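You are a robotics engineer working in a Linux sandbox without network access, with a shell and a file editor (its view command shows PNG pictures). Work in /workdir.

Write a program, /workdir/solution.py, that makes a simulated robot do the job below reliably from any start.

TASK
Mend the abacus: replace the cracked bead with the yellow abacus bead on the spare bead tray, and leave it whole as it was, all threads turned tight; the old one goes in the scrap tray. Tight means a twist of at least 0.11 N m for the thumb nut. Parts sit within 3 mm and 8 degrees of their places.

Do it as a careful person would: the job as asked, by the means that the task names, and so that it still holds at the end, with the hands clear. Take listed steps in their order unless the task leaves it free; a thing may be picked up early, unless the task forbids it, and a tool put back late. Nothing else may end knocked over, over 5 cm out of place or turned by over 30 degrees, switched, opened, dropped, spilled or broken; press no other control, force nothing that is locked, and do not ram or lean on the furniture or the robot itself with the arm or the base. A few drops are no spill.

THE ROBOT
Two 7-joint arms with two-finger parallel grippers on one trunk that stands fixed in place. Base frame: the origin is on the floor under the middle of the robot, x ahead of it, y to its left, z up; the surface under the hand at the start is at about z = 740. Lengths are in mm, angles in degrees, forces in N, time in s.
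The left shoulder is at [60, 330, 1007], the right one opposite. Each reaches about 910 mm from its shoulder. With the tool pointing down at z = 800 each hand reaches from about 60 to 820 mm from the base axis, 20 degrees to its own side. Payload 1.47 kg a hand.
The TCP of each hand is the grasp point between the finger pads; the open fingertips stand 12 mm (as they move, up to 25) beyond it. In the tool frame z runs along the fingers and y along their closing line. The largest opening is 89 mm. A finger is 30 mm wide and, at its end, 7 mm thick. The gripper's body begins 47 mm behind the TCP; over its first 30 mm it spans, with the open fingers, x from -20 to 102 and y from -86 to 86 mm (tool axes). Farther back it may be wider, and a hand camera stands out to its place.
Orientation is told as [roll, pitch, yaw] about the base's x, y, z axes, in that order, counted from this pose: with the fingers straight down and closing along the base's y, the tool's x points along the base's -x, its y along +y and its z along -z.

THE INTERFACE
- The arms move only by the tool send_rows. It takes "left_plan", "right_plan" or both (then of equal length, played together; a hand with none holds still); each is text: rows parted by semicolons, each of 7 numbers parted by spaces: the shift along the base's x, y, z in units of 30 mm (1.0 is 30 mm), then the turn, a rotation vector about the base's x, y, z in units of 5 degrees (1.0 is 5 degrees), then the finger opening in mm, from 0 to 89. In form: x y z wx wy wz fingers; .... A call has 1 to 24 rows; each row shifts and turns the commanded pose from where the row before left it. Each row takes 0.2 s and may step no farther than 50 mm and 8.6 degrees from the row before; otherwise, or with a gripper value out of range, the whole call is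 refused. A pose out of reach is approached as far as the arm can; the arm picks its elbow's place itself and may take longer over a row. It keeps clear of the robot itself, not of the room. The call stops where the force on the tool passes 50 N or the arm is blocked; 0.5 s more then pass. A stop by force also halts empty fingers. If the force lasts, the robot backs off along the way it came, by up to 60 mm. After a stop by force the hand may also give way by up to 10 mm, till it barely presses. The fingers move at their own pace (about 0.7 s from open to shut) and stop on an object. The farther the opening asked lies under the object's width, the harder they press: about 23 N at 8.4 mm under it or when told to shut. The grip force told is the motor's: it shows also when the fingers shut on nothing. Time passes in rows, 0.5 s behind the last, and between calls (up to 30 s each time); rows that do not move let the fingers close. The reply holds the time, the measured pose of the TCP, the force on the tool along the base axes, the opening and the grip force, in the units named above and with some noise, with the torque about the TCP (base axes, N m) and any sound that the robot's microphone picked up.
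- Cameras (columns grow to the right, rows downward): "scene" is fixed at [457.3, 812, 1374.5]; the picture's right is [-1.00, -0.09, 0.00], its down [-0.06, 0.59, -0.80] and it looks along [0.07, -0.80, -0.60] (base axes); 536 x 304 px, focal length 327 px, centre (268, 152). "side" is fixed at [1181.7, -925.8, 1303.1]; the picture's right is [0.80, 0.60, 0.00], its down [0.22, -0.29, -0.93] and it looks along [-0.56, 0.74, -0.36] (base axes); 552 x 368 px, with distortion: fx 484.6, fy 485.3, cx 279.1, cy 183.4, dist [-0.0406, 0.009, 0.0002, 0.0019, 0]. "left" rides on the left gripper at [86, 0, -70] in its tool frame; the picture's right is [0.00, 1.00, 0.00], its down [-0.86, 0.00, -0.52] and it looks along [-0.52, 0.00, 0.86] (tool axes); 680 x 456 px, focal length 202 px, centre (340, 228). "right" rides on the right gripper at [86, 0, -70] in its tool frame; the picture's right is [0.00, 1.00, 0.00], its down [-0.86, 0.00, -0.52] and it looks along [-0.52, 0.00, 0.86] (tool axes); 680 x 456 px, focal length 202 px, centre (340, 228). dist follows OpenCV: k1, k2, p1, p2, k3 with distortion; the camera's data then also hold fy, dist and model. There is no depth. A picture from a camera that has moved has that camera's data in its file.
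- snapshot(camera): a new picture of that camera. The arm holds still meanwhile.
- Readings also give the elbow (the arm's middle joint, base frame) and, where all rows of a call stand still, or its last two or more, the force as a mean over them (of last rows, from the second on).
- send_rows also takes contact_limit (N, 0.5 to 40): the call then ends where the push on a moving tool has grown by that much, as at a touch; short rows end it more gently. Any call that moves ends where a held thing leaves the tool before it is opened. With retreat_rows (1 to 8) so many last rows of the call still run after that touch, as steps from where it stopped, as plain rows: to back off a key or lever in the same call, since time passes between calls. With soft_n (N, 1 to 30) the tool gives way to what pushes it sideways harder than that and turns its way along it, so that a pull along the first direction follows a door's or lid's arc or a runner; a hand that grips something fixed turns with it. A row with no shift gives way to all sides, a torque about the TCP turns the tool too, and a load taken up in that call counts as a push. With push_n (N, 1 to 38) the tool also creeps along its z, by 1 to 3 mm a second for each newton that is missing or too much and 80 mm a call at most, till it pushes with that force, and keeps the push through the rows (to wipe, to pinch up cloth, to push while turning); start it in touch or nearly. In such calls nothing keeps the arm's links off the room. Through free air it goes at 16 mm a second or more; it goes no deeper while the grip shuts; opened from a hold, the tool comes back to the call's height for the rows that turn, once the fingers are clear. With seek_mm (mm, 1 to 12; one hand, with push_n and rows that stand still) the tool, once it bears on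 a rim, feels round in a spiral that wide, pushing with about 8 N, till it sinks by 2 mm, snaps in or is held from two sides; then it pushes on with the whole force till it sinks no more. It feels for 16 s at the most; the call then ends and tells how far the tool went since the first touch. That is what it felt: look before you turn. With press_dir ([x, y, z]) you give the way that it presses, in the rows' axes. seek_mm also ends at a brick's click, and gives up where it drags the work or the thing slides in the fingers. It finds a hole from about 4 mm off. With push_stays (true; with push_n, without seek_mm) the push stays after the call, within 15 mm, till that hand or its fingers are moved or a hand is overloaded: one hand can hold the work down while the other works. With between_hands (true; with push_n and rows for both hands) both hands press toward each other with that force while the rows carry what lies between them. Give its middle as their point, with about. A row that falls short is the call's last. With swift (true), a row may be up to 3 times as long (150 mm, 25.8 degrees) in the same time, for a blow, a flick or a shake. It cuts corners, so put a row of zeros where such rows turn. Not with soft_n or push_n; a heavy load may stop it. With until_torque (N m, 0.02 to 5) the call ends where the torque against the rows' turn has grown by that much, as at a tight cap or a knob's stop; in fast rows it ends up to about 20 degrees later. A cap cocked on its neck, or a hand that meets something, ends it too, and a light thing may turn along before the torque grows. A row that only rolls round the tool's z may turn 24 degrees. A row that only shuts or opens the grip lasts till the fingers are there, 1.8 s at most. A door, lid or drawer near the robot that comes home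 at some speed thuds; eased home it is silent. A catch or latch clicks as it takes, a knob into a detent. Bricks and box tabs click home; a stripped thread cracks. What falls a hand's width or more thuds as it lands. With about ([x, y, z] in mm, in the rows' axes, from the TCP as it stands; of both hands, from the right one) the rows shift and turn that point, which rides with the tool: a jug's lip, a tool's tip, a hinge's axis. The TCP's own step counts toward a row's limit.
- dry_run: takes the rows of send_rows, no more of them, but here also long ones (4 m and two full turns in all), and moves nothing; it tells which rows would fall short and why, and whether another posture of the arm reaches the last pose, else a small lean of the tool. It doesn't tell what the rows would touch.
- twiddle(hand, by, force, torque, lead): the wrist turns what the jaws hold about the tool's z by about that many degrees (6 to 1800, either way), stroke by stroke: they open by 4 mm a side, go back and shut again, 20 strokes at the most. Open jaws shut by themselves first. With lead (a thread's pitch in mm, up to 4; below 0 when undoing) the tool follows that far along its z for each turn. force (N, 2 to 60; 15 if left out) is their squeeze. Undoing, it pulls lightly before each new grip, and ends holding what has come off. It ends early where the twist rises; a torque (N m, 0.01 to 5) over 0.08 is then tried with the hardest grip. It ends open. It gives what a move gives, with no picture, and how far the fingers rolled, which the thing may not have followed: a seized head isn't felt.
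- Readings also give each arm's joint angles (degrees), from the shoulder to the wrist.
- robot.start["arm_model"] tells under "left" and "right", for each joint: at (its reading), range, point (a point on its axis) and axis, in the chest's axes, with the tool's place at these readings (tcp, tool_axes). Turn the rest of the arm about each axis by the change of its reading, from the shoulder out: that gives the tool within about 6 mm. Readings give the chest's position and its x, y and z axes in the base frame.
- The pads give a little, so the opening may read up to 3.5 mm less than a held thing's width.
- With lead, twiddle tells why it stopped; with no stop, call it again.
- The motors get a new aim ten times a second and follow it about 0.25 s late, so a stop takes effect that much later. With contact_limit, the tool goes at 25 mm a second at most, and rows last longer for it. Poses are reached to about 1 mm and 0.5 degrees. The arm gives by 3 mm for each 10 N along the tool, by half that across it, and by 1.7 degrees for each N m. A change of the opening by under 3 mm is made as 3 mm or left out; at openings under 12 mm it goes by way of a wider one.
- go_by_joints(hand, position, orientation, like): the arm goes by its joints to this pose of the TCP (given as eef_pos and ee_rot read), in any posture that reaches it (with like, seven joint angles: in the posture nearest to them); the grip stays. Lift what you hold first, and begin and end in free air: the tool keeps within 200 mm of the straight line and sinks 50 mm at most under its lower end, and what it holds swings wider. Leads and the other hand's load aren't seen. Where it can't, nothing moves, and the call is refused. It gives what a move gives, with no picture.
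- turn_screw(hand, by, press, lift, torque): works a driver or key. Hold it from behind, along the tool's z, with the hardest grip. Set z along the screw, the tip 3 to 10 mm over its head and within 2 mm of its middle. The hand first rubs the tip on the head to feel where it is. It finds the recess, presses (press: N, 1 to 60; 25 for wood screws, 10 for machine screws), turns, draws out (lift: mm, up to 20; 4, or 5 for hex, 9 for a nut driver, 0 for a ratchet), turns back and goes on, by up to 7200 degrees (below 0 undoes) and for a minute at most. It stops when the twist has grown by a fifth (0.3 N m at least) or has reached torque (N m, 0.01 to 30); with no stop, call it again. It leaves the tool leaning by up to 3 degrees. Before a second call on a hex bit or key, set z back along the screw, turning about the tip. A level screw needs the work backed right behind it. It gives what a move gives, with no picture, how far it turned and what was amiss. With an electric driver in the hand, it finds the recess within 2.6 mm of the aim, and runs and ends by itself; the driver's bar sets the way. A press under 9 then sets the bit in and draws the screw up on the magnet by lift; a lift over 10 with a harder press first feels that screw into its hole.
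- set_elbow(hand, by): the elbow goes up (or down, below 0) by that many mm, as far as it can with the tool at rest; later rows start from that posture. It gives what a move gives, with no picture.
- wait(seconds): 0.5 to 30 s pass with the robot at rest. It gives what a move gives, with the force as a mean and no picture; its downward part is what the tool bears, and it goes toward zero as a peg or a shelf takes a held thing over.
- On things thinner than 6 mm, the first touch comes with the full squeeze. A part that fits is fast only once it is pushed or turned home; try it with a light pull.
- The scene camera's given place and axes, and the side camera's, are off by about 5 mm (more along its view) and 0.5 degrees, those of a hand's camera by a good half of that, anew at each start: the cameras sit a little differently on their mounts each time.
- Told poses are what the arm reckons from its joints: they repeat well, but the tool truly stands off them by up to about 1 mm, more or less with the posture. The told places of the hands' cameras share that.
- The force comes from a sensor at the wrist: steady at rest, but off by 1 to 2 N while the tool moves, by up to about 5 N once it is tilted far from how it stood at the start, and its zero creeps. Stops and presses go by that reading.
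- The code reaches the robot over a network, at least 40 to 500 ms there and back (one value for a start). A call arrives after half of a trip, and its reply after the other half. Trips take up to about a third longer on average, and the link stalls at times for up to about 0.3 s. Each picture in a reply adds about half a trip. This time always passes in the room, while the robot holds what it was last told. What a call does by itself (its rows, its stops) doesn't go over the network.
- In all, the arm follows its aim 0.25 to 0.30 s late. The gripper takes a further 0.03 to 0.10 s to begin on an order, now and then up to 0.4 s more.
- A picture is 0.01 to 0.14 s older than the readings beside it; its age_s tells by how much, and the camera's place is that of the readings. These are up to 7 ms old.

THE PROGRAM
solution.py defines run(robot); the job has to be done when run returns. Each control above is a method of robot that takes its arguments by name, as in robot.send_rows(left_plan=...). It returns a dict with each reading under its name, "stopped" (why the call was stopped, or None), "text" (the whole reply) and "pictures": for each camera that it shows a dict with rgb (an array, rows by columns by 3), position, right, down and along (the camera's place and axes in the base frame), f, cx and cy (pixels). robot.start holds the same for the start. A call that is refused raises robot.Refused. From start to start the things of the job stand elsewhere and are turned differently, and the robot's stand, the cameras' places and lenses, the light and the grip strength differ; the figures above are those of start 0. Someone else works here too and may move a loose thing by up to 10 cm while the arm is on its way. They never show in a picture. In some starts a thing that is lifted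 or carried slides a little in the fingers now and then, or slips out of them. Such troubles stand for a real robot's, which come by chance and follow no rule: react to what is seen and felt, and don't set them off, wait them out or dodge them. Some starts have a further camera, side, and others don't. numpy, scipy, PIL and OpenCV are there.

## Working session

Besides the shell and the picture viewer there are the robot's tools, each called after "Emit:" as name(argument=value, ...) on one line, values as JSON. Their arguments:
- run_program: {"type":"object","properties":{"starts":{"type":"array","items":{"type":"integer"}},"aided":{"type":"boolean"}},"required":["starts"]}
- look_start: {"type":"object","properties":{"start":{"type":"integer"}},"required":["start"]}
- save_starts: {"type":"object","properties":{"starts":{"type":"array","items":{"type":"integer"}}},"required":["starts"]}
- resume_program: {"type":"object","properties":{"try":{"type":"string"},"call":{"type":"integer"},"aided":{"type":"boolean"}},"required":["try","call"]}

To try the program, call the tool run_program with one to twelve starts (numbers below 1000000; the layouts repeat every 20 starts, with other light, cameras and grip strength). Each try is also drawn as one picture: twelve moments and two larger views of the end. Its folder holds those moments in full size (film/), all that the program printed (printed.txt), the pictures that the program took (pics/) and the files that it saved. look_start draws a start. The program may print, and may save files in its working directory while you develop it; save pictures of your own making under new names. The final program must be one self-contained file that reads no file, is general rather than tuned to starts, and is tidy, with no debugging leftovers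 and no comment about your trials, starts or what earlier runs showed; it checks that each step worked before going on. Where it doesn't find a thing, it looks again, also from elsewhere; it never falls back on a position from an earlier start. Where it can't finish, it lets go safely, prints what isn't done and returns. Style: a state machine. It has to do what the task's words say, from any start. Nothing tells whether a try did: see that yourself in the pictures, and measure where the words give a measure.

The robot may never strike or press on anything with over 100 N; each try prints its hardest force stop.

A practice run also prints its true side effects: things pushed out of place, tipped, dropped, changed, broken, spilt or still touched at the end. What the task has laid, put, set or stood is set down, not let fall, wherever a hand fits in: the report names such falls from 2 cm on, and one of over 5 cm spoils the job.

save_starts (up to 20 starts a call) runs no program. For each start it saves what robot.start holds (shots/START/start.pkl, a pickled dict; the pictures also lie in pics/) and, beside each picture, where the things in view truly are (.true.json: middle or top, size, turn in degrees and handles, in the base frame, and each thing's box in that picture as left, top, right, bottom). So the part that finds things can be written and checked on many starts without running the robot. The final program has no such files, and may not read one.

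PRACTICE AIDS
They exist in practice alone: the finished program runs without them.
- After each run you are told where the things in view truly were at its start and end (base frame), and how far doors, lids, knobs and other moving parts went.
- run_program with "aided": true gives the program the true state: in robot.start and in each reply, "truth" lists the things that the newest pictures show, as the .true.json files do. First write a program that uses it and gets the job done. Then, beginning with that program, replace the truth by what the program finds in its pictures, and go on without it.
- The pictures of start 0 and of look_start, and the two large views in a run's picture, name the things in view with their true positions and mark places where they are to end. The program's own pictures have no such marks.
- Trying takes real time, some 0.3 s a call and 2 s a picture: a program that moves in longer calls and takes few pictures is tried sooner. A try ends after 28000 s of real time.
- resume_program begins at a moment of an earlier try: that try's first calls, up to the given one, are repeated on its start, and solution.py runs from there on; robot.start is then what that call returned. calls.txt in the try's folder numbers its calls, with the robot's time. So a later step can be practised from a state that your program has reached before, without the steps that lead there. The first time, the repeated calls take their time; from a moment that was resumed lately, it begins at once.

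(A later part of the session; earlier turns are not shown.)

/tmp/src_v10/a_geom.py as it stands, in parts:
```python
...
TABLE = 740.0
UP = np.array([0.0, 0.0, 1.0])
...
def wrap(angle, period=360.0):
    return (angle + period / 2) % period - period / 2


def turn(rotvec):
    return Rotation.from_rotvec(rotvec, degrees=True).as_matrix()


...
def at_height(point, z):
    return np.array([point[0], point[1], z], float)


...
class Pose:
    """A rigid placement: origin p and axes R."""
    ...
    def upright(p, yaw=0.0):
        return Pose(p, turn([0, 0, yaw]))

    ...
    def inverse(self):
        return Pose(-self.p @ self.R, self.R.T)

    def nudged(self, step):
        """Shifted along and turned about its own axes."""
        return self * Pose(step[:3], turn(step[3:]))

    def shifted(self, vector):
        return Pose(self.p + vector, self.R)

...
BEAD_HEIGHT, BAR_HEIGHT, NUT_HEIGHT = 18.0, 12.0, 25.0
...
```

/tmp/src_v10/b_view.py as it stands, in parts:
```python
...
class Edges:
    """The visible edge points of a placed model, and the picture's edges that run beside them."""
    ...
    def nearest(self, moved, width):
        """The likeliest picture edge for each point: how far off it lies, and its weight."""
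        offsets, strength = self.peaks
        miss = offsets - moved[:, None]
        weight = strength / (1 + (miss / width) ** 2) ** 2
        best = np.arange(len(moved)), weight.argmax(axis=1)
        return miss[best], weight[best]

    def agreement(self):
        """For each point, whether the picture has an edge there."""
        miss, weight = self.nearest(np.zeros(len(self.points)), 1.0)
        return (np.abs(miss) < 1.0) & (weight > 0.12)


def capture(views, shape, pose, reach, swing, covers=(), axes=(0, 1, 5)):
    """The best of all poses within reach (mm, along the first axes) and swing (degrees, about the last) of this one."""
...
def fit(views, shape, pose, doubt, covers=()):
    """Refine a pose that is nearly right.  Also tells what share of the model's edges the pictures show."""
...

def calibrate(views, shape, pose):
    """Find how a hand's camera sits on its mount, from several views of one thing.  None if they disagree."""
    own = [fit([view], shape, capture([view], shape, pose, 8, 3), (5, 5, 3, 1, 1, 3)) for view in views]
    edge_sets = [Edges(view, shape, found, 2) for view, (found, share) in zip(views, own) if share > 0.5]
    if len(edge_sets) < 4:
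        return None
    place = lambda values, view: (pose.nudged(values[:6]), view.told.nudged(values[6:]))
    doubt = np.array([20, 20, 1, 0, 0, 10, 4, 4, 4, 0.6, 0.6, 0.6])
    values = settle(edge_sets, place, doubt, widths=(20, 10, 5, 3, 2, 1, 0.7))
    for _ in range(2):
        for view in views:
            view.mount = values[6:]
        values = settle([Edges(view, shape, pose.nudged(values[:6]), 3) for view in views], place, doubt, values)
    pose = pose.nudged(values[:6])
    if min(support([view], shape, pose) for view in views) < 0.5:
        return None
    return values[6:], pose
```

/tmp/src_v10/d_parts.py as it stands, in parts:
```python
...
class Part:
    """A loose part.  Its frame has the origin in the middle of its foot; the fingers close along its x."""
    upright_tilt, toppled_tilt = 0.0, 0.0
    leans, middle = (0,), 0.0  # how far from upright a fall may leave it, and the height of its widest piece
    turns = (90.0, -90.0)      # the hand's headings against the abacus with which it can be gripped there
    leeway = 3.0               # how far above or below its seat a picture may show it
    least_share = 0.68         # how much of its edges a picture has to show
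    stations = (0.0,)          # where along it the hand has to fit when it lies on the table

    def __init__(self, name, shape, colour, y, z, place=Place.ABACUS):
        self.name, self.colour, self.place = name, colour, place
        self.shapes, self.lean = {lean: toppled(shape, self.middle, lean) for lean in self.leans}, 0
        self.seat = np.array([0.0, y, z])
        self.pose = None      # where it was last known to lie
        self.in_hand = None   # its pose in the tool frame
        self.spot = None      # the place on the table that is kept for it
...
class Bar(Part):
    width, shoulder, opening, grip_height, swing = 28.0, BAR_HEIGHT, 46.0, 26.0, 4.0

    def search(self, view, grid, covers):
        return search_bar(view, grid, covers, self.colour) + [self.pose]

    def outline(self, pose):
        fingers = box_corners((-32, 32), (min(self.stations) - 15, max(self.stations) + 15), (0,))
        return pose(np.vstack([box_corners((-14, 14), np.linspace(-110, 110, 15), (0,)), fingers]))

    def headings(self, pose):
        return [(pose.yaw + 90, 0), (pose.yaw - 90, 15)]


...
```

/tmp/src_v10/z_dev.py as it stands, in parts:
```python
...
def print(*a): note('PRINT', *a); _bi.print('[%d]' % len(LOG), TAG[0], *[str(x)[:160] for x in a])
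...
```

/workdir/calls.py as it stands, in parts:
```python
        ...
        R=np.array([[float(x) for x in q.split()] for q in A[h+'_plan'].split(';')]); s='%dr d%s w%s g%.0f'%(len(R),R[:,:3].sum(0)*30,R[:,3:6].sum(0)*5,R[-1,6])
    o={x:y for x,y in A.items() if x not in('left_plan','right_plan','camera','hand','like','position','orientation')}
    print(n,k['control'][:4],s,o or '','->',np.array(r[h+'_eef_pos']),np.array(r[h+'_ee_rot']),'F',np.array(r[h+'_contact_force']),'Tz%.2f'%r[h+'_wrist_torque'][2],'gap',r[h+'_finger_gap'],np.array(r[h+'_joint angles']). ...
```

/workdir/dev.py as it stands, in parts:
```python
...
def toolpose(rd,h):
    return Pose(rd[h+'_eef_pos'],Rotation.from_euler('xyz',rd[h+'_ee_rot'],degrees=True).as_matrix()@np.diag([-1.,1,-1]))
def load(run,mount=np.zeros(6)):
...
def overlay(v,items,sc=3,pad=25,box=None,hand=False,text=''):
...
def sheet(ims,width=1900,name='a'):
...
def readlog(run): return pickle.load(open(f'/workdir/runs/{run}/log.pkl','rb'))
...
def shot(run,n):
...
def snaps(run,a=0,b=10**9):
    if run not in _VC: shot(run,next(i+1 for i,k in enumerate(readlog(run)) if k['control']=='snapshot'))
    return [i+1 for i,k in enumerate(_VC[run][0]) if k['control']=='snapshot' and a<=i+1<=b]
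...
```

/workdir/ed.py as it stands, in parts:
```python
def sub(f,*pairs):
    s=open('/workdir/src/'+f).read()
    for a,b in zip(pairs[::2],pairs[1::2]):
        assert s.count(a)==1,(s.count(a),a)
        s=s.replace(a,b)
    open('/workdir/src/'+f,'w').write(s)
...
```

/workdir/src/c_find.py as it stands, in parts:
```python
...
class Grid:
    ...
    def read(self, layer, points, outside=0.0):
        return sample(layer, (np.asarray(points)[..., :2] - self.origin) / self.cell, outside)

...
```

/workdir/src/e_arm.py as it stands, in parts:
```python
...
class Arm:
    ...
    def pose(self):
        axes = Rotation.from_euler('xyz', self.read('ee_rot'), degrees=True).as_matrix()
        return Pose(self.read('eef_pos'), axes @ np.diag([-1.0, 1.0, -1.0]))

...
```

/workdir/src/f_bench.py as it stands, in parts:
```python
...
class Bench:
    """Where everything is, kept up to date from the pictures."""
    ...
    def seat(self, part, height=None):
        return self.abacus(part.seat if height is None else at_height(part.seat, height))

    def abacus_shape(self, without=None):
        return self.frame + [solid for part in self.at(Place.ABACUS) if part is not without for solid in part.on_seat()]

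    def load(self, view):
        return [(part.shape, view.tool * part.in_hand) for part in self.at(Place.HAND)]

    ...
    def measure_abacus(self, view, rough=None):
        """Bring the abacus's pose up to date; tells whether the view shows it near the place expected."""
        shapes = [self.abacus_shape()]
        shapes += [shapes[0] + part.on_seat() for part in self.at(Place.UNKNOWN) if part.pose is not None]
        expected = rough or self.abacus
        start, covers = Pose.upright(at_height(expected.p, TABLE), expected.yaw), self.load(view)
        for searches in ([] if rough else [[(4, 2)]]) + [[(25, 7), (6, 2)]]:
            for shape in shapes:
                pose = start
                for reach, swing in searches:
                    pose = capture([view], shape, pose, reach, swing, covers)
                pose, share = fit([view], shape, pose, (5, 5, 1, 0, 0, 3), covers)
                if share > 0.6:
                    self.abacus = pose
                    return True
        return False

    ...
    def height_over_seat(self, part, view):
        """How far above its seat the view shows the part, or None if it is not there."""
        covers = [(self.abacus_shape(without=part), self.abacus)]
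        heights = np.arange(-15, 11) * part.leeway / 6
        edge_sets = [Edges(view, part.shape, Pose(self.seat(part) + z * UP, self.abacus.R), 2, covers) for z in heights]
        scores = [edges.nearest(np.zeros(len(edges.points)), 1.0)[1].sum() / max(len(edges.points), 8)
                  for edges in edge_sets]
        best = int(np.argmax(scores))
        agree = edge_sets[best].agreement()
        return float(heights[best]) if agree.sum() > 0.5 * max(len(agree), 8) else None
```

```bash
cd /workdir && cat > /tmp/e.py <<'E'
from ed import *
sub('f_bench.py', """        start, covers = Pose.upright(at_height(expected.p, TABLE), expected.yaw), self.load(view)
""", """        on_table = lambda pose: Pose.upright(at_height(pose.p, TABLE), pose.yaw)
        start, covers, calibrated = on_table(expected), self.load(view), view.mount.any()
""")
sub('f_bench.py', """                pose, share = fit([view], shape, pose, (5, 5, 1, 0, 0, 3), covers)
                if share > 0.6:
                    self.abacus = pose
""", """                pose, share = fit([view], shape, pose, (5, 5, 1, 0, 0, 3) if calibrated else UNCALIBRATED, covers)
                if share > 0.6:
                    self.abacus = pose if calibrated else on_table(pose)
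""")
sub('b_view.py', """def calibrate(views, shape, pose):""", """UNCALIBRATED = (5, 5, 8, 1, 1, 3)  # the doubt about a pose that is seen by a camera whose mount is not known yet


def calibrate(views, shape, pose):""")
sub('b_view.py', "capture([view], shape, pose, 8, 3), (5, 5, 3, 1, 1, 3))", "capture([view], shape, pose, 8, 3), UNCALIBRATED)")
E
PYTHONPATH=. python3 /tmp/e.py
cat > t39.py <<'E'
from dev import *
import sys
rng=np.random.default_rng(int(sys.argv[1]))
for run in sys.argv[2:]:
    L=readlog(run); ns=snaps(run,0,30)
    vb=[shot(run,n) for n in ns]
    vs=[(v,b) for v,b in vb if v.tool is not None and 'survey' in v.tag]
    cal=[v for v,b in vs[:5]]; true=vs[5][0].mount; A=vs[5][1].abacus
    told=[v.told for v in cal]
    for along in (-16,-12,12,16):
        m=np.array([*rng.normal(0,3,2),along,*rng.normal(0,0.35,3)])
        for v,t in zip(cal,told):
            v.told=t.nudged(true)*Pose(m[:3],turn(m[3:])).inverse(); v.mount=np.zeros(6)
        b=Bench(); ok=b.measure_abacus(cal[0],A.nudged([*rng.normal(0,8,2),0,0,0,rng.normal(0,3)]))
        r=calibrate(cal,b.abacus_shape(),b.abacus) if ok else None
        print(run,m,ok,None if r is None else (r[0]-m,r[1].p-A.p),flush=True)
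E
(python3 t39.py 1 030_start140 030_start142 030_start144 030_start146 > /tmp/o1 2>&1 &  python3 t39.py 2 030_start141 030_start145 030_start147 030_start233 > /tmp/o2 2>&1; wait); cat /tmp/o1 /tmp/o2
```

```text
030_start140 [  1.04   2.46 -16.     0.12  -0.46   0.32] True (array([-0.29, -0.08,  0.17, -0.  ,  0.09, -0.12]), array([-0.02, -0.02, -0.1 ]))
030_start140 [  1.09   0.88 -12.     0.01   0.19  -0.26] True (array([ 0.05,  0.09, -0.07,  0.01, -0.02,  0.05]), array([0.01, 0.01, 0.11]))
030_start140 [ 0.12 -0.88 12.   -0.27 -0.09  0.  ] True (array([ 0.02,  0.36, -0.62,  0.02, -0.02,  0.09]), array([-0.01,  0.06,  0.61]))
030_start140 [-8.13 -5.67 16.   -0.06 -0.15  0.07] True (array([ 0.2 ,  0.5 , -0.81,  0.03, -0.08,  0.16]), array([0.  , 0.09, 0.8 ]))
030_start142 [ -1.13   6.13 -16.     0.23   0.23  -0.18] True (array([ 0.06, -0.13,  0.12, -0.02, -0.02,  0.03]), array([ 0.01, -0.01, -0.09]))
030_start142 [ -3.68  -2.05 -12.    -0.03  -0.33  -0.03] True (array([-0.04,  0.08,  0.01,  0.01,  0.01, -0.01]), array([-0.  ,  0.  ,  0.08]))
030_start142 [ 1.78  2.67 12.    0.11 -0.29  0.26] True (array([-0.14,  0.14, -0.38, -0.01,  0.03, -0.01]), array([-0.01,  0.04,  0.37]))
030_start142 [ 2.74 -0.06 16.   -0.44 -0.11  0.02] True None
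030_start144 [  0.6   -1.4  -16.     0.08   0.27  -0.58] True (array([ 0.18, -0.12,  0.31, -0.  , -0.05,  0.05]), array([ 0.02, -0.03, -0.29]))
030_start144 [ -2.43   2.26 -12.     0.09   0.31  -0.12] True (array([ 0.15, -0.18,  0.33, -0.01, -0.04,  0.  ]), array([ 0.01, -0.04, -0.32]))
030_start144 [ 2.33  0.58 12.   -0.57 -0.42  0.31] True (array([-0.05, -0.01,  0.04,  0.01,  0.02, -0.03]), array([-0.  , -0.01, -0.05]))
030_start144 [ 1.34  1.41 16.    0.31  0.09 -0.03] True (array([ 0.09, -0.02, -0.06, -0.01, -0.03,  0.05]), array([0.01, 0.02, 0.01]))
030_start146 [ -0.42   0.1  -16.    -0.5    0.12  -0.23] True (array([ 0.04,  0.17,  0.04,  0.04, -0.01,  0.05]), array([0.02, 0.01, 0.08]))
030_start146 [  3.66   1.15 -12.    -0.31  -0.53   0.61] True (array([-0.34,  0.06,  0.13,  0.02,  0.11, -0.17]), array([-0.04, -0.02,  0.01]))
030_start146 [-0.57  2.56 12.    0.01  0.   -0.25] True (array([ 0.08,  0.25, -0.42,  0.02, -0.04,  0.13]), array([0.01, 0.06, 0.44]))
030_start146 [ 4.57 -4.57 16.   -0.86  0.22  0.89] True (array([-0.16,  0.46, -0.39,  0.08,  0.04, -0.08]), array([-0.04,  0.05,  0.51]))
030_start141 [  0.57  -1.57 -16.    -0.14  -0.85   0.63] True None
030_start141 [  0.84  -1.66 -12.     0.34  -0.11  -0.12] True (array([ 0.03, -0.06,  0.13, -0.  , -0.01,  0.03]), array([ 0.01, -0.01, -0.08]))
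030_start141 [ 1.64 -1.82 12.    0.04 -0.31  0.29] True (array([-0.06,  0.19, -0.49, -0.01,  0.02, -0.05]), array([-0.02,  0.03,  0.43]))
030_start141 [-3.03  2.35 16.    0.72 -0.57 -0.61] True (array([ 0.09,  0.03, -0.53, -0.05, -0.02,  0.05]), array([-0.01,  0.04,  0.38]))
030_start145 [  3.24   2.17 -16.     0.07   0.1   -0.06] True (array([-0.04,  0.  ,  0.1 ,  0.01,  0.01, -0.  ]), array([ 0.01, -0.  , -0.03]))
030_start145 [  0.73   5.4  -12.    -0.27  -0.38  -0.2 ] True (array([-0.08,  0.03,  0.04,  0.01,  0.02,  0.01]), array([0.01, 0.  , 0.  ]))
030_start145 [-5.62  3.39 12.    0.36 -0.5   0.05] True (array([-0.04,  0.08, -0.31, -0.01,  0.01,  0.05]), array([-0.01,  0.02,  0.26]))
030_start145 [ 7.12  0.82 16.   -0.1  -0.27  0.23] True (array([-0.23,  0.22, -0.36,  0.02,  0.06, -0.01]), array([-0.02,  0.04,  0.36]))
030_start147 [  1.95  -3.2  -16.    -0.54  -0.85   0.42] True (array([-0.36,  0.18,  0.16,  0.06,  0.12, -0.23]), array([-0.04, -0.03, -0.03]))
030_start147 [ -2.23   1.43 -12.    -0.03  -0.44  -0.31] True (array([-0.05,  0.06,  0.07,  0.02,  0.02, -0.02]), array([-0.  , -0.01, -0.  ]))
030_start147 [-0.83 -2.07 12.    0.31 -0.04 -0.27] True (array([ 0.07,  0.27, -0.32,  0.03, -0.03,  0.04]), array([0.02, 0.03, 0.37]))
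030_start147 [ 3.39 -2.51 16.    0.5  -0.23  0.05] True (array([-0.12,  0.24, -0.32,  0.02,  0.04, -0.07]), array([-0.01,  0.03,  0.37]))
030_start233 [ -1.3   -2.11 -16.    -0.24  -0.29  -0.55] True (array([ 0.01,  0.05,  0.24,  0.03, -0.  ,  0.05]), array([-0.01, -0.02, -0.11]))
030_start233 [  1.94   7.37 -12.     0.11  -0.16   0.66] True None
030_start233 [ 1.06 -5.91 12.    0.31 -0.06 -0.34] True (array([-0.  ,  0.4 , -0.6 ,  0.02,  0.  , -0.03]), array([-0.  ,  0.04,  0.69]))
030_start233 [-2.24 -0.13 16.   -0.06  0.25  0.28] True (array([ 0.05,  0.42, -0.7 ,  0.01, -0.01, -0.06]), array([0.  , 0.04, 0.76]))
```

```bash
cd /workdir && cat > t40.py <<'E'
from dev import *
for run,m in (('030_start142',[2.74,-0.06,16,-0.44,-0.11,0.02]),('030_start141',[0.57,-1.57,-16,-0.14,-0.85,0.63]),('030_start233',[1.94,7.37,-12,0.11,-0.16,0.66])):
    m=np.array(m); ns=snaps(run,0,30)
    vb=[shot(run,n) for n in ns]
    vs=[(v,b) for v,b in vb if v.tool is not None and 'survey' in v.tag]
    cal=[v for v,b in vs[:5]]; true=vs[5][0].mount; A=vs[5][1].abacus
    for v in cal:
        v.told=v.told.nudged(true)*Pose(m[:3],turn(m[3:])).inverse(); v.mount=np.zeros(6)
    b=Bench(); ok=b.measure_abacus(cal[0],A); S=b.abacus_shape()
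    print(run,b.abacus.p-A.p)
    for v in cal:
        o=[]
        for reach in (8,16):
            p,s=fit([v],S,capture([v],S,b.abacus,reach,3),UNCALIBRATED); o.append((p.p-A.p,round(s,2)))
        want=v.told*v.told.nudged(m).inverse()*A
        print('  ',want.p-A.p,o)
E
python3 t40.py
```

```text
030_start142 [ 6.89 -2.93 -0.25]
   [ 7.   -3.03 14.9 ] [(array([ 6.91, -2.97, 14.13]), np.float64(0.79)), (array([ 6.91, -2.97, 14.13]), np.float64(0.79))]
   [-9.66 -4.93 13.15] [(array([-7.71, -3.74, 11.56]), np.float64(0.77)), (array([-6.32, -2.18,  9.44]), np.float64(0.69))]
   [ 2.14 -1.33 15.78] [(array([ 2.49, -1.37, 15.09]), np.float64(0.75)), (array([ 2.27, -1.65, 15.17]), np.float64(0.76))]
   [10.26  3.14 13.14] [(array([7.77, 1.74, 1.18]), np.float64(0.46)), (array([10.47,  4.2 ,  6.76]), np.float64(0.5))]
   [-1.25 10.74 13.14] [(array([-6.76,  0.72, -1.57]), np.float64(0.43)), (array([-1.22,  9.67, 12.68]), np.float64(0.8))]
030_start141 [-7.01 -1.65  0.73]
   [ -6.93  -1.86 -15.08] [(array([ -6.4 ,  -2.76, -13.23]), np.float64(0.87)), (array([ -6.87,  -1.88, -14.31]), np.float64(0.88))]
   [  6.59   6.9  -13.1 ] [(array([ 3.64, -0.04, -0.84]), np.float64(0.38)), (array([ 6.22,  5.08, -3.01]), np.float64(0.42))]
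   [ -5.22  -1.72 -16.15] [(array([-3.1 , -0.98,  1.7 ]), np.float64(0.44)), (array([-3.84, -0.18, -0.8 ]), np.float64(0.44))]
   [ -7.66  -5.62 -13.1 ] [(array([ -7.86,  -5.36, -12.28]), np.float64(0.86)), (array([ -7.84,  -5.46, -12.43]), np.float64(0.86))]
   [  4.3   -8.48 -13.14] [(array([ 1.59, -3.88, -2.65]), np.float64(0.62)), (array([ 1.9 , -4.36, -6.8 ]), np.float64(0.68))]
030_start233 [ 4.02 -2.29  0.87]
   [  3.23  -0.58 -13.4 ] [(array([  4.15,  -2.54, -11.23]), np.float64(0.78)), (array([  3.99,  -2.22, -11.75]), np.float64(0.78))]
   [  1.35  -1.63 -13.77] [(array([-1.07, -2.17, -2.76]), np.float64(0.44)), (array([  0.94,  -1.32, -12.93]), np.float64(0.82))]
   [  1.75  -7.3  -11.4 ] [(array([  1.82,  -7.56, -11.87]), np.float64(0.89)), (array([  1.83,  -7.59, -11.9 ]), np.float64(0.89))]
   [ -0.73   2.14 -13.98] [(array([ 0.05,  3.44, -0.62]), np.float64(0.38)), (array([ 0.55,  1.72, -3.45]), np.float64(0.33))]
   [ -1.95  -0.33 -13.96] [(array([-2.37, -0.71, -4.54]), np.float64(0.57)), (array([-2.63, -0.78, -3.56]), np.float64(0.56))]
```

```bash
cd /workdir && cat > /tmp/e.py <<'E'
from ed import *
sub('b_view.py', """    own = [fit([view], shape, capture([view], shape, pose, 8, 3), UNCALIBRATED) for view in views]
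""", """    own = [max((fit([view], shape, capture([view], shape, pose.shifted(lift * UP), 12, 3), UNCALIBRATED)
                for lift in (0, -9, 9)), key=itemgetter(1)) for view in views]
""")
E
PYTHONPATH=. python3 /tmp/e.py
time (python3 t39.py 1 030_start140 030_start142 030_start144 > /tmp/o1 2>&1 &  python3 t39.py 2 030_start141 030_start145 030_start147 030_start233 > /tmp/o2 2>&1; wait); cat /tmp/o1 /tmp/o2 | cut -c1-150
```

```text
030_start140 [  1.04   2.46 -16.     0.12  -0.46   0.32] True (array([-0.29, -0.08,  0.17, -0.  ,  0.09, -0.13]), array([-0.02, -0.03, -0.1 ]))
030_start140 [  1.09   0.88 -12.     0.01   0.19  -0.26] True (array([ 0.05,  0.09, -0.07,  0.01, -0.02,  0.05]), array([0.01, 0.01, 0.11]))
030_start140 [ 0.12 -0.88 12.   -0.27 -0.09  0.  ] True (array([ 0.02,  0.36, -0.62,  0.02, -0.02,  0.09]), array([-0.01,  0.06,  0.61]))
030_start140 [-8.13 -5.67 16.   -0.06 -0.15  0.07] True (array([ 0.21,  0.5 , -0.82,  0.03, -0.08,  0.16]), array([0.  , 0.09, 0.8 ]))
030_start142 [ -1.13   6.13 -16.     0.23   0.23  -0.18] True (array([ 0.05, -0.13,  0.11, -0.03, -0.02,  0.02]), array([ 0.  , -0.01, -0.08]))
030_start142 [ -3.68  -2.05 -12.    -0.03  -0.33  -0.03] True (array([-0.04,  0.08,  0.01,  0.01,  0.01, -0.01]), array([-0.  ,  0.01,  0.08]))
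030_start142 [ 1.78  2.67 12.    0.11 -0.29  0.26] True (array([-0.15,  0.14, -0.38, -0.  ,  0.03, -0.01]), array([-0.01,  0.04,  0.37]))
030_start142 [ 2.74 -0.06 16.   -0.44 -0.11  0.02] True (array([-0.07,  0.31, -0.55,  0.02,  0.01,  0.06]), array([0.01, 0.06, 0.56]))
030_start144 [  0.6   -1.4  -16.     0.08   0.27  -0.58] True (array([ 0.18, -0.12,  0.31, -0.  , -0.05,  0.05]), array([ 0.02, -0.03, -0.28]))
030_start144 [ -2.43   2.26 -12.     0.09   0.31  -0.12] True (array([ 0.16, -0.18,  0.33, -0.01, -0.04,  0.  ]), array([ 0.02, -0.04, -0.33]))
030_start144 [ 2.33  0.58 12.   -0.57 -0.42  0.31] True (array([-0.04, -0.  ,  0.04,  0.01,  0.02, -0.03]), array([ 0.  , -0.01, -0.05]))
030_start144 [ 1.34  1.41 16.    0.31  0.09 -0.03] True (array([ 0.09, -0.02, -0.06, -0.01, -0.03,  0.04]), array([0.01, 0.02, 0.01]))
030_start141 [  0.57  -1.57 -16.    -0.14  -0.85   0.63] True (array([-0.2 ,  0.  ,  0.2 ,  0.02,  0.06, -0.06]), array([-0.01, -0.02, -0.11]))
030_start141 [  0.84  -1.66 -12.     0.34  -0.11  -0.12] True (array([ 0.03, -0.06,  0.13, -0.  , -0.01,  0.04]), array([ 0.01, -0.01, -0.09]))
030_start141 [ 1.64 -1.82 12.    0.04 -0.31  0.29] True (array([-0.07,  0.19, -0.49, -0.01,  0.02, -0.05]), array([-0.02,  0.03,  0.43]))
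030_start141 [-3.03  2.35 16.    0.72 -0.57 -0.61] True (array([ 0.09,  0.04, -0.53, -0.05, -0.02,  0.05]), array([-0.01,  0.04,  0.38]))
030_start145 [  3.24   2.17 -16.     0.07   0.1   -0.06] True (array([-0.05,  0.  ,  0.09,  0.01,  0.01, -0.  ]), array([ 0.01,  0.  , -0.03]))
030_start145 [  0.73   5.4  -12.    -0.27  -0.38  -0.2 ] True (array([-0.08,  0.03,  0.04,  0.01,  0.02,  0.01]), array([0.01, 0.  , 0.01]))
030_start145 [-5.62  3.39 12.    0.36 -0.5   0.05] True (array([-0.04,  0.08, -0.3 , -0.01,  0.01,  0.05]), array([-0.01,  0.02,  0.25]))
030_start145 [ 7.12  0.82 16.   -0.1  -0.27  0.23] True (array([-0.23,  0.22, -0.37,  0.02,  0.06, -0.01]), array([-0.02,  0.04,  0.36]))
030_start147 [  1.95  -3.2  -16.    -0.54  -0.85   0.42] True (array([-0.35,  0.18,  0.16,  0.06,  0.12, -0.23]), array([-0.04, -0.03, -0.03]))
030_start147 [ -2.23   1.43 -12.    -0.03  -0.44  -0.31] True (array([-0.05,  0.07,  0.07,  0.02,  0.02, -0.02]), array([-0.  , -0.01,  0.  ]))
030_start147 [-0.83 -2.07 12.    0.31 -0.04 -0.27] True (array([ 0.07,  0.27, -0.32,  0.03, -0.03,  0.04]), array([0.02, 0.03, 0.38]))
030_start147 [ 3.39 -2.51 16.    0.5  -0.23  0.05] True (array([-0.12,  0.24, -0.33,  0.02,  0.04, -0.07]), array([-0.01,  0.03,  0.37]))
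030_start233 [ -1.3   -2.11 -16.    -0.24  -0.29  -0.55] True (array([0.  , 0.05, 0.23, 0.03, 0.  , 0.05]), array([-0.01, -0.02, -0.1 ]))
030_start233 [  1.94   7.37 -12.     0.11  -0.16   0.66] True (array([-0.11, -0.02,  0.11,  0.  ,  0.03, -0.04]), array([-0.01,  0.02, -0.04]))
030_start233 [ 1.06 -5.91 12.    0.31 -0.06 -0.34] True (array([ 0.  ,  0.39, -0.6 ,  0.02,  0.  , -0.03]), array([-0.  ,  0.03,  0.68]))
030_start233 [-2.24 -0.13 16.   -0.06  0.25  0.28] True (array([ 0.05,  0.43, -0.7 ,  0.01, -0.01, -0.06]), array([0.  , 0.04, 0.76]))
real	0m55.764s
user	1m44.422s
sys	0m2.419s
```

```bash
cd /workdir && awk -F'[][ ]' '$2>=95 && $2<=135' runs/030_start143/notes.txt | cut -c1-170; echo ...;  awk -F'[][ ]' '$2>=395 && $2<=420' runs/030_start143/notes.txt | cut -c1-170; cat runs/030_start143/printed.txt | cut -c1-150 | head -40
```

```text
[95 175s]    feel False to [597.3 -54.9 781.9] at [596.7 -54.6 780.4] F[-0.2 -0.2  0. ]
[96 177s]    feel True to [597.3 -54.9 758.9] at [596.8 -54.9 770.6] F[-0.2 -0.2  0.5]
[98 180s]    feel False to [596.7 -54.9 792.6] at [596.7 -54.1 792.5] F[-0.1 -0.3  0.1]
[99 182s] == take_off:top rail left wall 765
[104 187s]    measure_abacus True [684.4 113.8 738.7] -3.7 s0.97
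[106 189s]    measure_abacus True [684.4 113.7 738.9] -3.7 s0.93
[108 192s]    feel False to [684.4 113.7 922.9] at [684.9 113.4 922.8] F[-0.3 -0.2  0.3]
[109 192s]    measure_abacus True [684.2 113.8 738.5] -3.6 s0.89
[111 196s]    feel False to [684.4 113.7 954.5] at [684.6 114.1 954.5] F[-0.2 -0.3 -0.4]
[112 196s]    measure_held [-0.7 -0.4 25.7] [-0.1 -0.1 -0.2] bite 11 s0.97
[112 196s] == park:top rail left wall 813
[113 198s] PRINT park: the part slipped out of the fingers
[113 198s] == recover:top rail left wall 817
[114 199s] == locate:top rail left wall 818
[115 199s]    measure_abacus True [684.4 113.5 739.3] -3.5 s0.93
[115 199s]    height_over_seat ('top rail', None)
[117 202s]    measure_abacus True [684.6 113.6 739.4] -3.6 s0.89
[117 202s]    height_over_seat ('top rail', None)
[119 205s]    measure_abacus True [684.7 113.6 739.7] -3.6 s0.92
[119 205s]    height_over_seat ('top rail', -6.5)
[121 209s]    measure_abacus True [683.6 113.2 739.4] -3.7 s0.89
[121 209s]    height_over_seat ('top rail', None)
[124 213s]    refine top rail [758.1 112.7 740. ] 174.9 s1.00
[124 213s]    refine top rail [753.6  62.7 740. ] 174.8 s0.67
[124 213s]    refine top rail [762.6 163.  740. ] 174.9 s0.67
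[124 213s]    refine top rail [749.4  18.9 740. ] 174.5 s0.63
[124 213s]    refine top rail [766.4 204.7 740. ] 174.9 s0.58
[124 213s]    refine top rail [766.4 205.4 740. ] 174.9 s0.58
[124 213s]    refine top rail [762.6 162.8 740. ] 174.9 s0.65
[124 213s] == take_off:first red bead left wall 839
[128 220s]    measure_abacus True [684.4 113.9 739.2] -3.5 s0.94
[130 224s]    feel False to [687.5 163.8 929.7] at [687.3 164.1 929.3] F[-0.4 -0.1  0.2]
[131 224s]    measure_abacus True [684.5 114.2 739. ] -3.5 s0.91
[133 228s]    feel False to [687.6 164.1 884.5] at [687.8 164.2 884.1] F[-0.2 -0.2  0.1]
[134 228s]    measure_abacus True [684.5 114.2 739. ] -3.6 s0.81
...
[397 598s]    measure_abacus True [684.6 113.4 739.2] -3.5 s0.88
[397 598s]    height_over_seat ('first red bead', -1.5)
[397 598s] == pick_up:top rail left wall 1634
[397 598s] PRINT pick_up: the top rail lies out of reach
[397 598s] == recover:top rail left wall 1634
[397 598s] == locate:top rail left wall 1634
[399 599s]    measure_abacus True [684.4 113.5 739.5] -3.5 s0.95
[399 599s]    height_over_seat ('top rail', None)
[401 603s]    measure_abacus True [684.9 113.2 739.5] -3.5 s0.90
[401 603s]    height_over_seat ('top rail', None)
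[403 606s]    measure_abacus True [684.6 113.1 739.4] -3.5 s0.91
[403 606s]    height_over_seat ('top rail', None)
[405 610s]    measure_abacus True [684.8 113.4 739.5] -3.6 s0.89
[405 610s]    height_over_seat ('top rail', None)
[408 615s]    refine top rail [758.3 112.9 740. ] 174.9 s1.00
[408 615s]    refine top rail [754.2  68.2 740. ] 174.9 s0.76
[408 615s]    refine top rail [762.7 161.5 740. ] 174.8 s0.75
[408 615s]    refine top rail [750.2  19.9 740. ] 175.2 s0.70
[408 615s]    refine top rail [766.7 205.2 740. ] 174.8 s0.62
[408 615s]    refine top rail [750.1  18.4 740. ] 175.2 s0.67
[408 615s]    refine top rail [748.5 -30.5 740. ] 177.2 s0.63
[408 615s]    refine top rail [753.7  62.4 740. ] 174.9 s0.79
[408 615s]    refine top rail [747.1 -75.4 740. ] 178.3 s0.61
[408 615s]    refine top rail [758.3 112.9 740. ] 174.9 s1.00
[408 615s]    refine top rail [758.3 112.9 740. ] 174.9 s1.00
[408 615s] == pick_up:top rail left wall 1653
[408 615s] PRINT pick_up: the top rail lies out of reach
[408 615s] == recover:top rail left wall 1654
[408 615s] == locate:top rail left wall 1654
[410 618s]    measure_abacus True [684.8 113.2 739.3] -3.6 s0.90
[410 618s]    height_over_seat ('top rail', -1.5)
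[410 618s] == pick_up:thumb nut left wall 1657
[413 624s]    refine thumb nut [597. -56. 740.] 150.0 s1.00
[413 624s]    refine thumb nut [ 642.3 -159.5  740. ] 150.0 s0.41
[416 627s]    refine thumb nut [596.8 -56.2 739.9] 150.0 s0.95
[418 631s]    feel False to [596.8 -56.2 779.9] at [596.1 -56.  779.8] F[-0.5 -0.3  0.5]
[419 633s]    feel False to [596.8 -56.2 764.9] at [596.2 -56.4 764.4] F[-0.5 -0.3  0.4]
[113] park:top rail park: the part slipped out of the fingers
[397] pick_up:top rail pick_up: the top rail lies out of reach
[408] pick_up:top rail pick_up: the top rail lies out of reach
[432] put_on:thumb nut put_on: the abacus has moved
[462] find_abacus:thumb nut find_abacus: the abacus is not to be seen
[490] find_abacus:thumb nut find_abacus: the abacus is not to be seen
[522] find_abacus:thumb nut find_abacus: the abacus is not to be seen
[550] find_abacus:thumb nut find_abacus: the abacus is not to be seen
[580] find_abacus:thumb nut find_abacus: the abacus is not to be seen
[612] find_abacus:thumb nut find_abacus: the abacus is not to be seen
[640] find_abacus:thumb nut find_abacus: the abacus is not to be seen
[650] recover:thumb nut Not done: the thumb nut is not in its place; the nut is not tight
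calls 650 clock 946.6 wall 2115
```

```bash
cd /workdir && cat t30.py; cat > t41.py <<'E'
from dev import *
import re
def stat(b,part,view):
    covers = [(b.abacus_shape(without=part), b.abacus)]
    heights = np.arange(-15, 11) * part.leeway / 6
    es = [Edges(view, part.shape, Pose(b.seat(part) + z * UP, b.abacus.R), 2, covers) for z in heights]
    sc = [e.nearest(np.zeros(len(e.points)), 1.0)[1].sum() / max(len(e.points), 8) for e in es]
    k=int(np.argmax(sc)); a=es[k].agreement()
    return heights[k], a.sum()/max(len(a),8), len(a)
for run in sys.argv[1:]:
    out=[]
    for line in open(f'runs/{run}/notes.txt'):
        m=re.match(r"\[(\d+) .*height_over_seat \('(.*)', (.*)\)",line)
        if not m: continue
        n=int(m[1]); v,b=shot(run,n); part=[p for p in b.parts if p.name==m[2]][0]
        b.measure_abacus(v)
        h,s,c=stat(b,part,v); out.append('%s%s %d:%.1f/%.2f/%d'%(part.name[:3],'' if m[3]!='None' else '?',n,h,s,c))
    print(run[4:],' '.join(out),flush=True)
E
(python3 t41.py 030_start140 030_start141 030_start142 030_start143 030_start144 030_start145 029_start113 029_start115 029_start133 > /tmp/o1 2>&1 &  python3 t41.py 030_start146 030_start147 030_start148 030_start150 030_start233 029_start135 029_start153 029_start155 029_start173 > /tmp/o2 2>&1; wait); cat /tmp/o1 /tmp/o2
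```

```text
from dev import *
import dev
for run in sys.argv[1:]:
    L=readlog(run); out={}
    for n in snaps(run):
        k=L[n-1]
        if not k['bench'] or not k['bench']['abacus'] or 'scene' in k['pics']: continue
        pl=[p[0] for p in k['bench']['parts']]
        if k['tag'].startswith('put_on') and 'HAND' not in pl:
            v,b=shot(run,n); p=b.at(Place.UNKNOWN)[0]
            if b.measure_abacus(v): out.setdefault('on '+p.name.split()[-2 if 'bead' in p.name else -1],[]).append(b.height_over_seat(p,v))
        elif pl[5]=='TABLE' and pl[6]!='ABACUS' and pl[7]!='ABACUS' and k['tag'].startswith(('put_on:spare','scrap')):
            v,b=shot(run,n)
            if apart(v.camera.p,b.abacus.p)<220 and b.measure_abacus(v): out.setdefault('three',[]).append((int(apart(v.camera.p,b.abacus.p)),b.height_over_seat(b.spare,v)))
    print(run[-3:],{a:[x if x is None else np.round(x,1).tolist() if not isinstance(x,tuple) else (x[0],x[1] and round(x[1])) for x in c] for a,c in out.items()}); dev._VC.clear()
start140 spa 258:-1.3/1.00/24 bea 288:0.5/1.00/155 thi 319:-0.5/1.00/34 sec 348:-0.5/1.00/33 fir 377:-0.5/1.00/34 top 406:0.0/0.99/218 thu 439:-0.5/0.75/44 thu 489:-0.5/0.92/39
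start141 spa 258:-1.3/1.00/25 bea 348:-0.5/1.00/162 thi 382:-1.0/1.00/33 sec 414:-0.5/1.00/34 fir 444:0.0/1.00/34 top 473:0.0/1.00/228 thu 508:-1.0/0.87/47 thu 559:-0.5/0.88/41
start142 bea 207:0.5/1.00/158 spa 313:-2.7/0.84/25 bea 345:0.5/1.00/157 thi 375:-1.0/1.00/34 sec 407:-1.0/1.00/34 fir 436:0.0/1.00/34 top 467:0.0/1.00/224 thu 499:-1.5/0.91/46 thu 546:0.5/0.80/40
start143 top? 115:2.5/0.28/228 top? 117:-7.5/0.36/252 top 119:-6.5/0.54/224 top? 121:4.0/0.47/272 spa 276:-1.3/0.96/24 bea 306:-0.5/1.00/165 thi 336:-0.5/1.00/34 sec 368:-1.5/1.00/34 fir 397:-1.5/1.00/34 top? 399:5.0/0.29/232 top? 401:-7.5/0.37/252 top? 403:-7.5/0.47/229 top? 405:0.5/0.46/267 top 410:-1.5/0.62/291
start144 spa 256:1.3/0.96/26 bea 287:-0.5/0.99/176 thi 317:-0.5/1.00/37 sec 346:-0.5/1.00/37 fir 375:-0.5/1.00/37 top 405:0.0/0.98/247 thu 436:-1.0/0.90/50 thu 480:0.0/0.95/43
start145 spa 266:0.0/0.96/24 bea 296:-0.5/1.00/156 thi 326:-1.0/1.00/34 sec 355:-0.5/1.00/34 fir 384:-0.5/1.00/34 top 413:-0.5/1.00/218 thu 444:-0.5/0.89/45 thu 492:-1.0/0.85/39
start113 spa 287:1.3/1.00/25 bea 320:0.5/1.00/156 thi 350:0.5/1.00/34 sec 379:1.5/1.00/34 fir 409:0.0/1.00/34 top 447:0.0/1.00/219 thu 482:0.5/0.89/47 thu 538:-0.5/0.95/39
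start115 spa 281:1.3/1.00/25 bea 312:1.0/1.00/169 thi 343:-0.5/1.00/35 sec 376:1.0/1.00/35 fir 405:-0.5/0.94/35 top 434:0.0/0.91/234 thu 466:0.0/0.84/49 thu 518:0.5/0.95/42
start133 cra 240:4.0/0.81/26 spa 300:-1.3/0.92/25 bea 333:1.0/1.00/170 thi 363:0.0/0.97/35 sec 392:0.0/0.94/34 fir 421:-1.0/1.00/34 top 486:-0.5/0.98/230 thu 516:-1.0/0.91/46 thu 578:-0.5/0.90/41
start146 spa 261:1.3/0.96/25 bea 291:-0.5/1.00/166 thi 321:1.0/1.00/35 sec 350:-0.5/1.00/35 fir 379:0.5/1.00/35 top 408:0.0/0.97/227 thu 439:0.0/0.91/46 thu 491:-1.0/0.88/40
start147 spa 259:1.3/0.92/24 bea 299:0.0/1.00/168 thi 329:0.0/1.00/34 sec 358:0.5/1.00/34 fir 387:-1.5/1.00/34 top 416:-0.5/0.99/230 thu 449:-2.0/0.91/47 thu 504:0.0/0.85/41
start148 spa 265:0.0/1.00/24 bea 295:1.0/1.00/160 thi 325:-0.5/1.00/34 sec 355:-0.5/1.00/34 fir 384:0.0/1.00/34 top 413:0.5/0.98/224 thu 444:-0.5/0.89/47 thu 500:0.0/0.90/41
start150 spa 262:1.3/0.92/24 bea 292:0.0/1.00/164 thi 322:0.0/1.00/34 sec 351:-0.5/1.00/34 fir 381:-0.5/1.00/34 top 413:-0.5/1.00/228 thu 444:-1.0/0.89/46 thu 494:0.5/0.88/41
start233 spa 287:1.3/0.92/25 bea 320:0.0/1.00/159 thi 350:0.5/1.00/35 sec 379:0.0/1.00/34 fir 408:0.0/1.00/34 top 437:0.0/1.00/224 thu 468:-0.5/0.89/47 thu 515:0.0/0.97/40
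start135 spa 283:0.0/0.80/25 bea 313:0.0/1.00/179 thi 344:-1.0/1.00/35 sec 374:-0.5/0.94/35 fir 404:-0.5/1.00/35 top 433:0.0/0.98/244 thu 464:-0.5/0.90/49 thu 512:0.0/0.90/42
start153 spa 284:2.7/0.88/24 bea 317:-0.5/1.00/167 thi 347:-0.5/1.00/35 sec 377:-0.5/1.00/34 fir 407:0.0/1.00/35 top 436:-0.5/1.00/232 thu 471:-0.5/0.81/48 thu 519:0.5/0.95/42
start155 spa 285:2.7/1.00/25 bea 315:0.5/1.00/151 thi 345:0.0/1.00/33 sec 374:0.0/1.00/34 fir 403:-0.5/1.00/33 top 432:0.0/0.99/218 thu 464:-1.0/0.82/45 thu 514:1.0/0.95/39
start173 spa 285:2.7/1.00/26 bea 319:0.5/1.00/165 thi 349:-1.0/1.00/35 sec 378:-0.5/1.00/34 fir 408:-1.5/1.00/34 top 437:0.0/1.00/226 thu 467:0.0/0.89/47 thu 516:0.0/0.88/40
```

```bash
cd /workdir && python3 -c "
from dev import *
ims=[]
for n in (119,410):
    v,b=shot('030_start143',n); p=b.rail
    ims.append(overlay(v,[(p.shape,Pose(b.seat(p)+(-6.5 if n==119 else -1.5)*UP,b.abacus.R),[(b.abacus_shape(without=p),b.abacus)])],3,pad=50))
sheet(ims)
"
```

```text
(no output)
```

View /workdir/v/a.png

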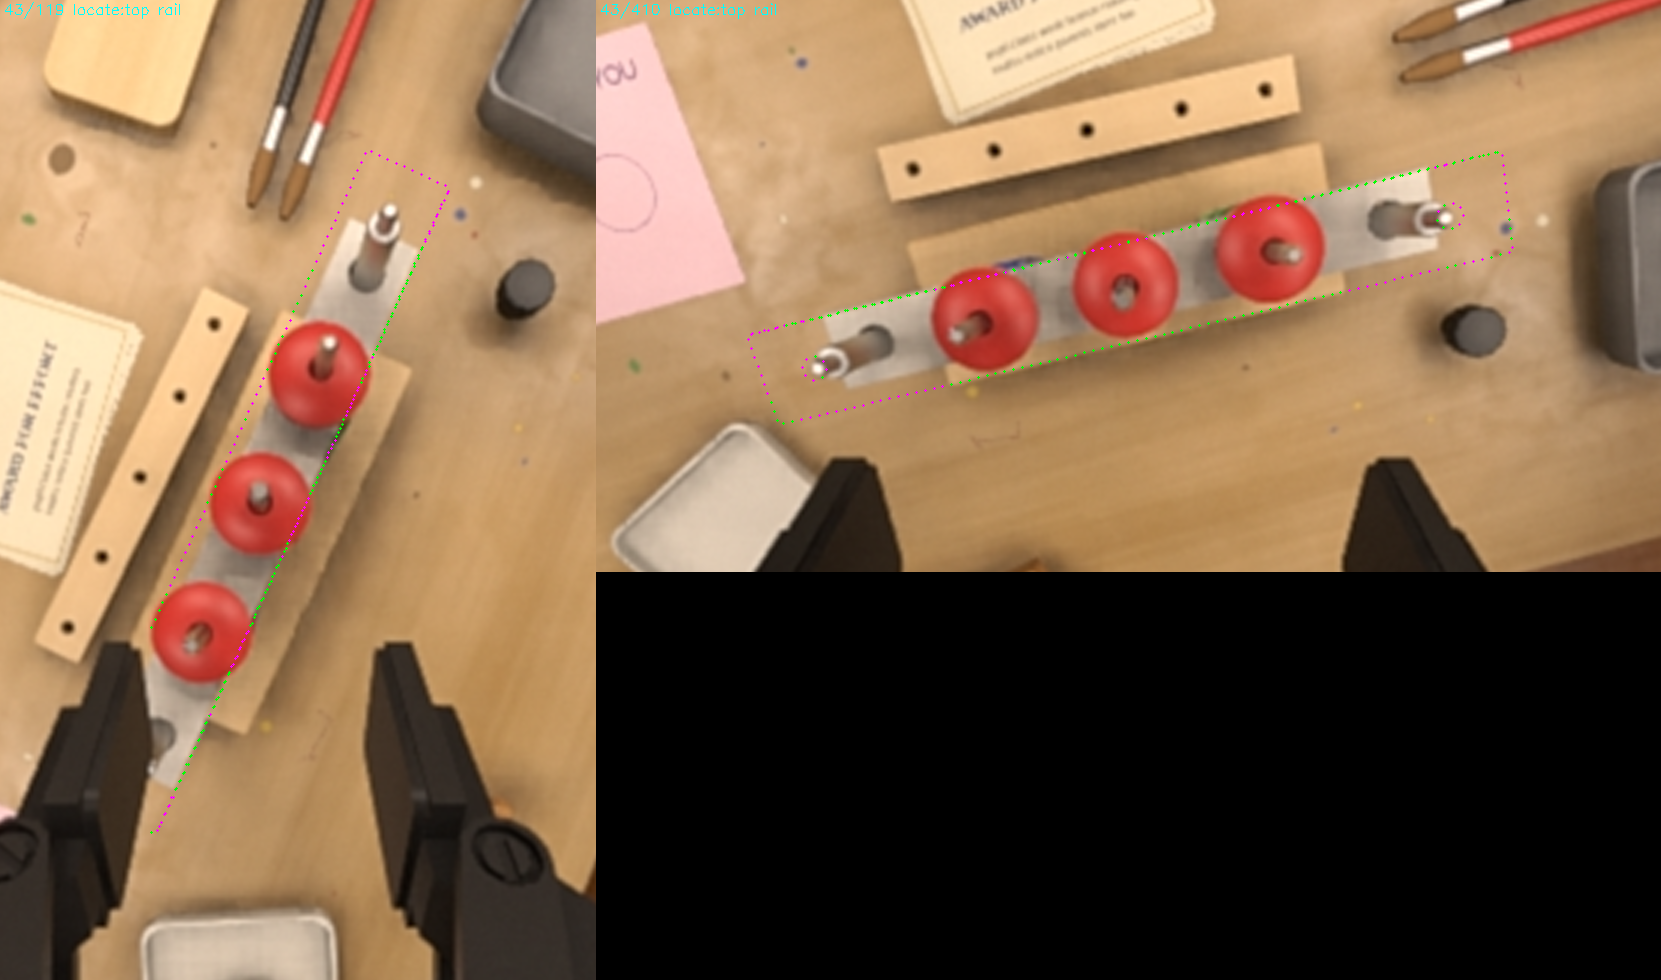

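```bash
cd /workdir && cat > /tmp/e.py <<'E'
from ed import *
sub('f_bench.py', "if agree.sum() > 0.5 * max(len(agree), 8) else None", "if agree.sum() > part.seat_share * max(len(agree), 8) else None")
sub('d_parts.py', """    least_share = 0.68         # how much of its edges a picture has to show
""", """    least_share = 0.68         # how much of its edges a picture has to show where it lies
    seat_share = 0.6           # and on its seat
""")
sub('d_parts.py', """    width, shoulder, opening, grip_height, swing = 28.0, BAR_HEIGHT, 46.0, 26.0, 4.0
""", """    width, shoulder, opening, grip_height, swing = 28.0, BAR_HEIGHT, 46.0, 26.0, 4.0
    seat_share = 0.8
""")
E
PYTHONPATH=. python3 /tmp/e.py
cat > t42.py <<'E'
from dev import *
import re
for f in sorted(glob.glob('runs/*/notes.txt')):
    run=f.split('/')[1]; lines=open(f).read().split('\n'); hits=[i for i,l in enumerate(lines) if 'slipped out' in l]
    if not hits: continue
    L=readlog(run)
    for i in hits:
        n=int(lines[i][1:].split()[0]); tag=L[n-1]['tag']; name=tag.split(':')[1]
        S=[(j,k) for j,k in enumerate(L) if k.get('bench') and k['bench']['abacus'] and j>=n]
        try: idx=[p.name for p in Bench().parts].index(name)
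        except ValueError: print(run,tag); continue
        res='lost'
        for j,k in S:
            pl=k['bench']['parts'][idx]
            if pl[0]!='UNKNOWN':
                A=Pose(*k['bench']['abacus']); res=pl[0]
                if pl[0]!='ABACUS':
                    q=A.inverse()*Pose(*pl[1]); res+=' %s yaw %.0f'%(q.p.round(),wrap(q.yaw,180))
                break
        side='left' if 'left_plan' in L[n-1]['args'] else 'right'
        print(run,n,tag,'from',np.round(L[n-2]['read'][side+'_eef_pos']),'->',res,'|','ok' if any('mended' in l for l in lines) else 'FAIL')
E
python3 t42.py; ls runs | wc -l
```

```text
011_start40 223 take_off:cracked bead from [629. -12. 848.] -> ABACUS | FAIL
011_start42 172 park:third red bead from [ 538. -135.  986.] -> lost | FAIL
011_start53 215 take_off:beam from [627. -67. 881.] -> lost | FAIL
012_start41 382 pick_up:top rail from [682. 173. 766.] -> TABLE [159.  92.   0.] yaw -13 | ok
012_start58 213 take_off:cracked bead from [ 436. -137.  848.] -> ABACUS | FAIL
015_start78 384 pick_up:top rail from [528.   7. 766.] -> TABLE [152.  73.   0.] yaw 12 | ok
019_start1 252 park:beam from [584.  13. 954.] -> lost | FAIL
019_start9 91 unscrew:thumb nut from [544. 162. 948.] -> ABACUS | FAIL
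022_start12 278 take_off:cracked bead from [585. -34. 848.] -> ABACUS | FAIL
026_start1 44 pick_up:spare bead from [718.  66. 877.] -> TABLE [141.   3.   1.] yaw 3 | FAIL
027_start111 75 park:thumb nut from [607.  80. 983.] -> TABLE [256. 473.  -0.] yaw 39 | FAIL
028_start118 420 pick_up:top rail from [501.  32. 765.] -> TABLE [143.  97.   0.] yaw 10 | ok
028_start120 273 pick_up:beam from [503.  42. 765.] -> TABLE [-141.   -1.    0.] yaw 22 | ok
028_start120 413 pick_up:top rail from [648. 222. 765.] -> TABLE [-89. 227.   0.] yaw -16 | ok
029_start133 235 take_off:cracked bead from [621. -67. 847.] -> ABACUS | ok
030_start142 202 take_off:beam from [569. -94. 893.] -> ABACUS | ok
030_start143 113 park:top rail from [685. 114. 954.] -> TABLE [74.  4.  1.] yaw -1 | FAIL
140
```

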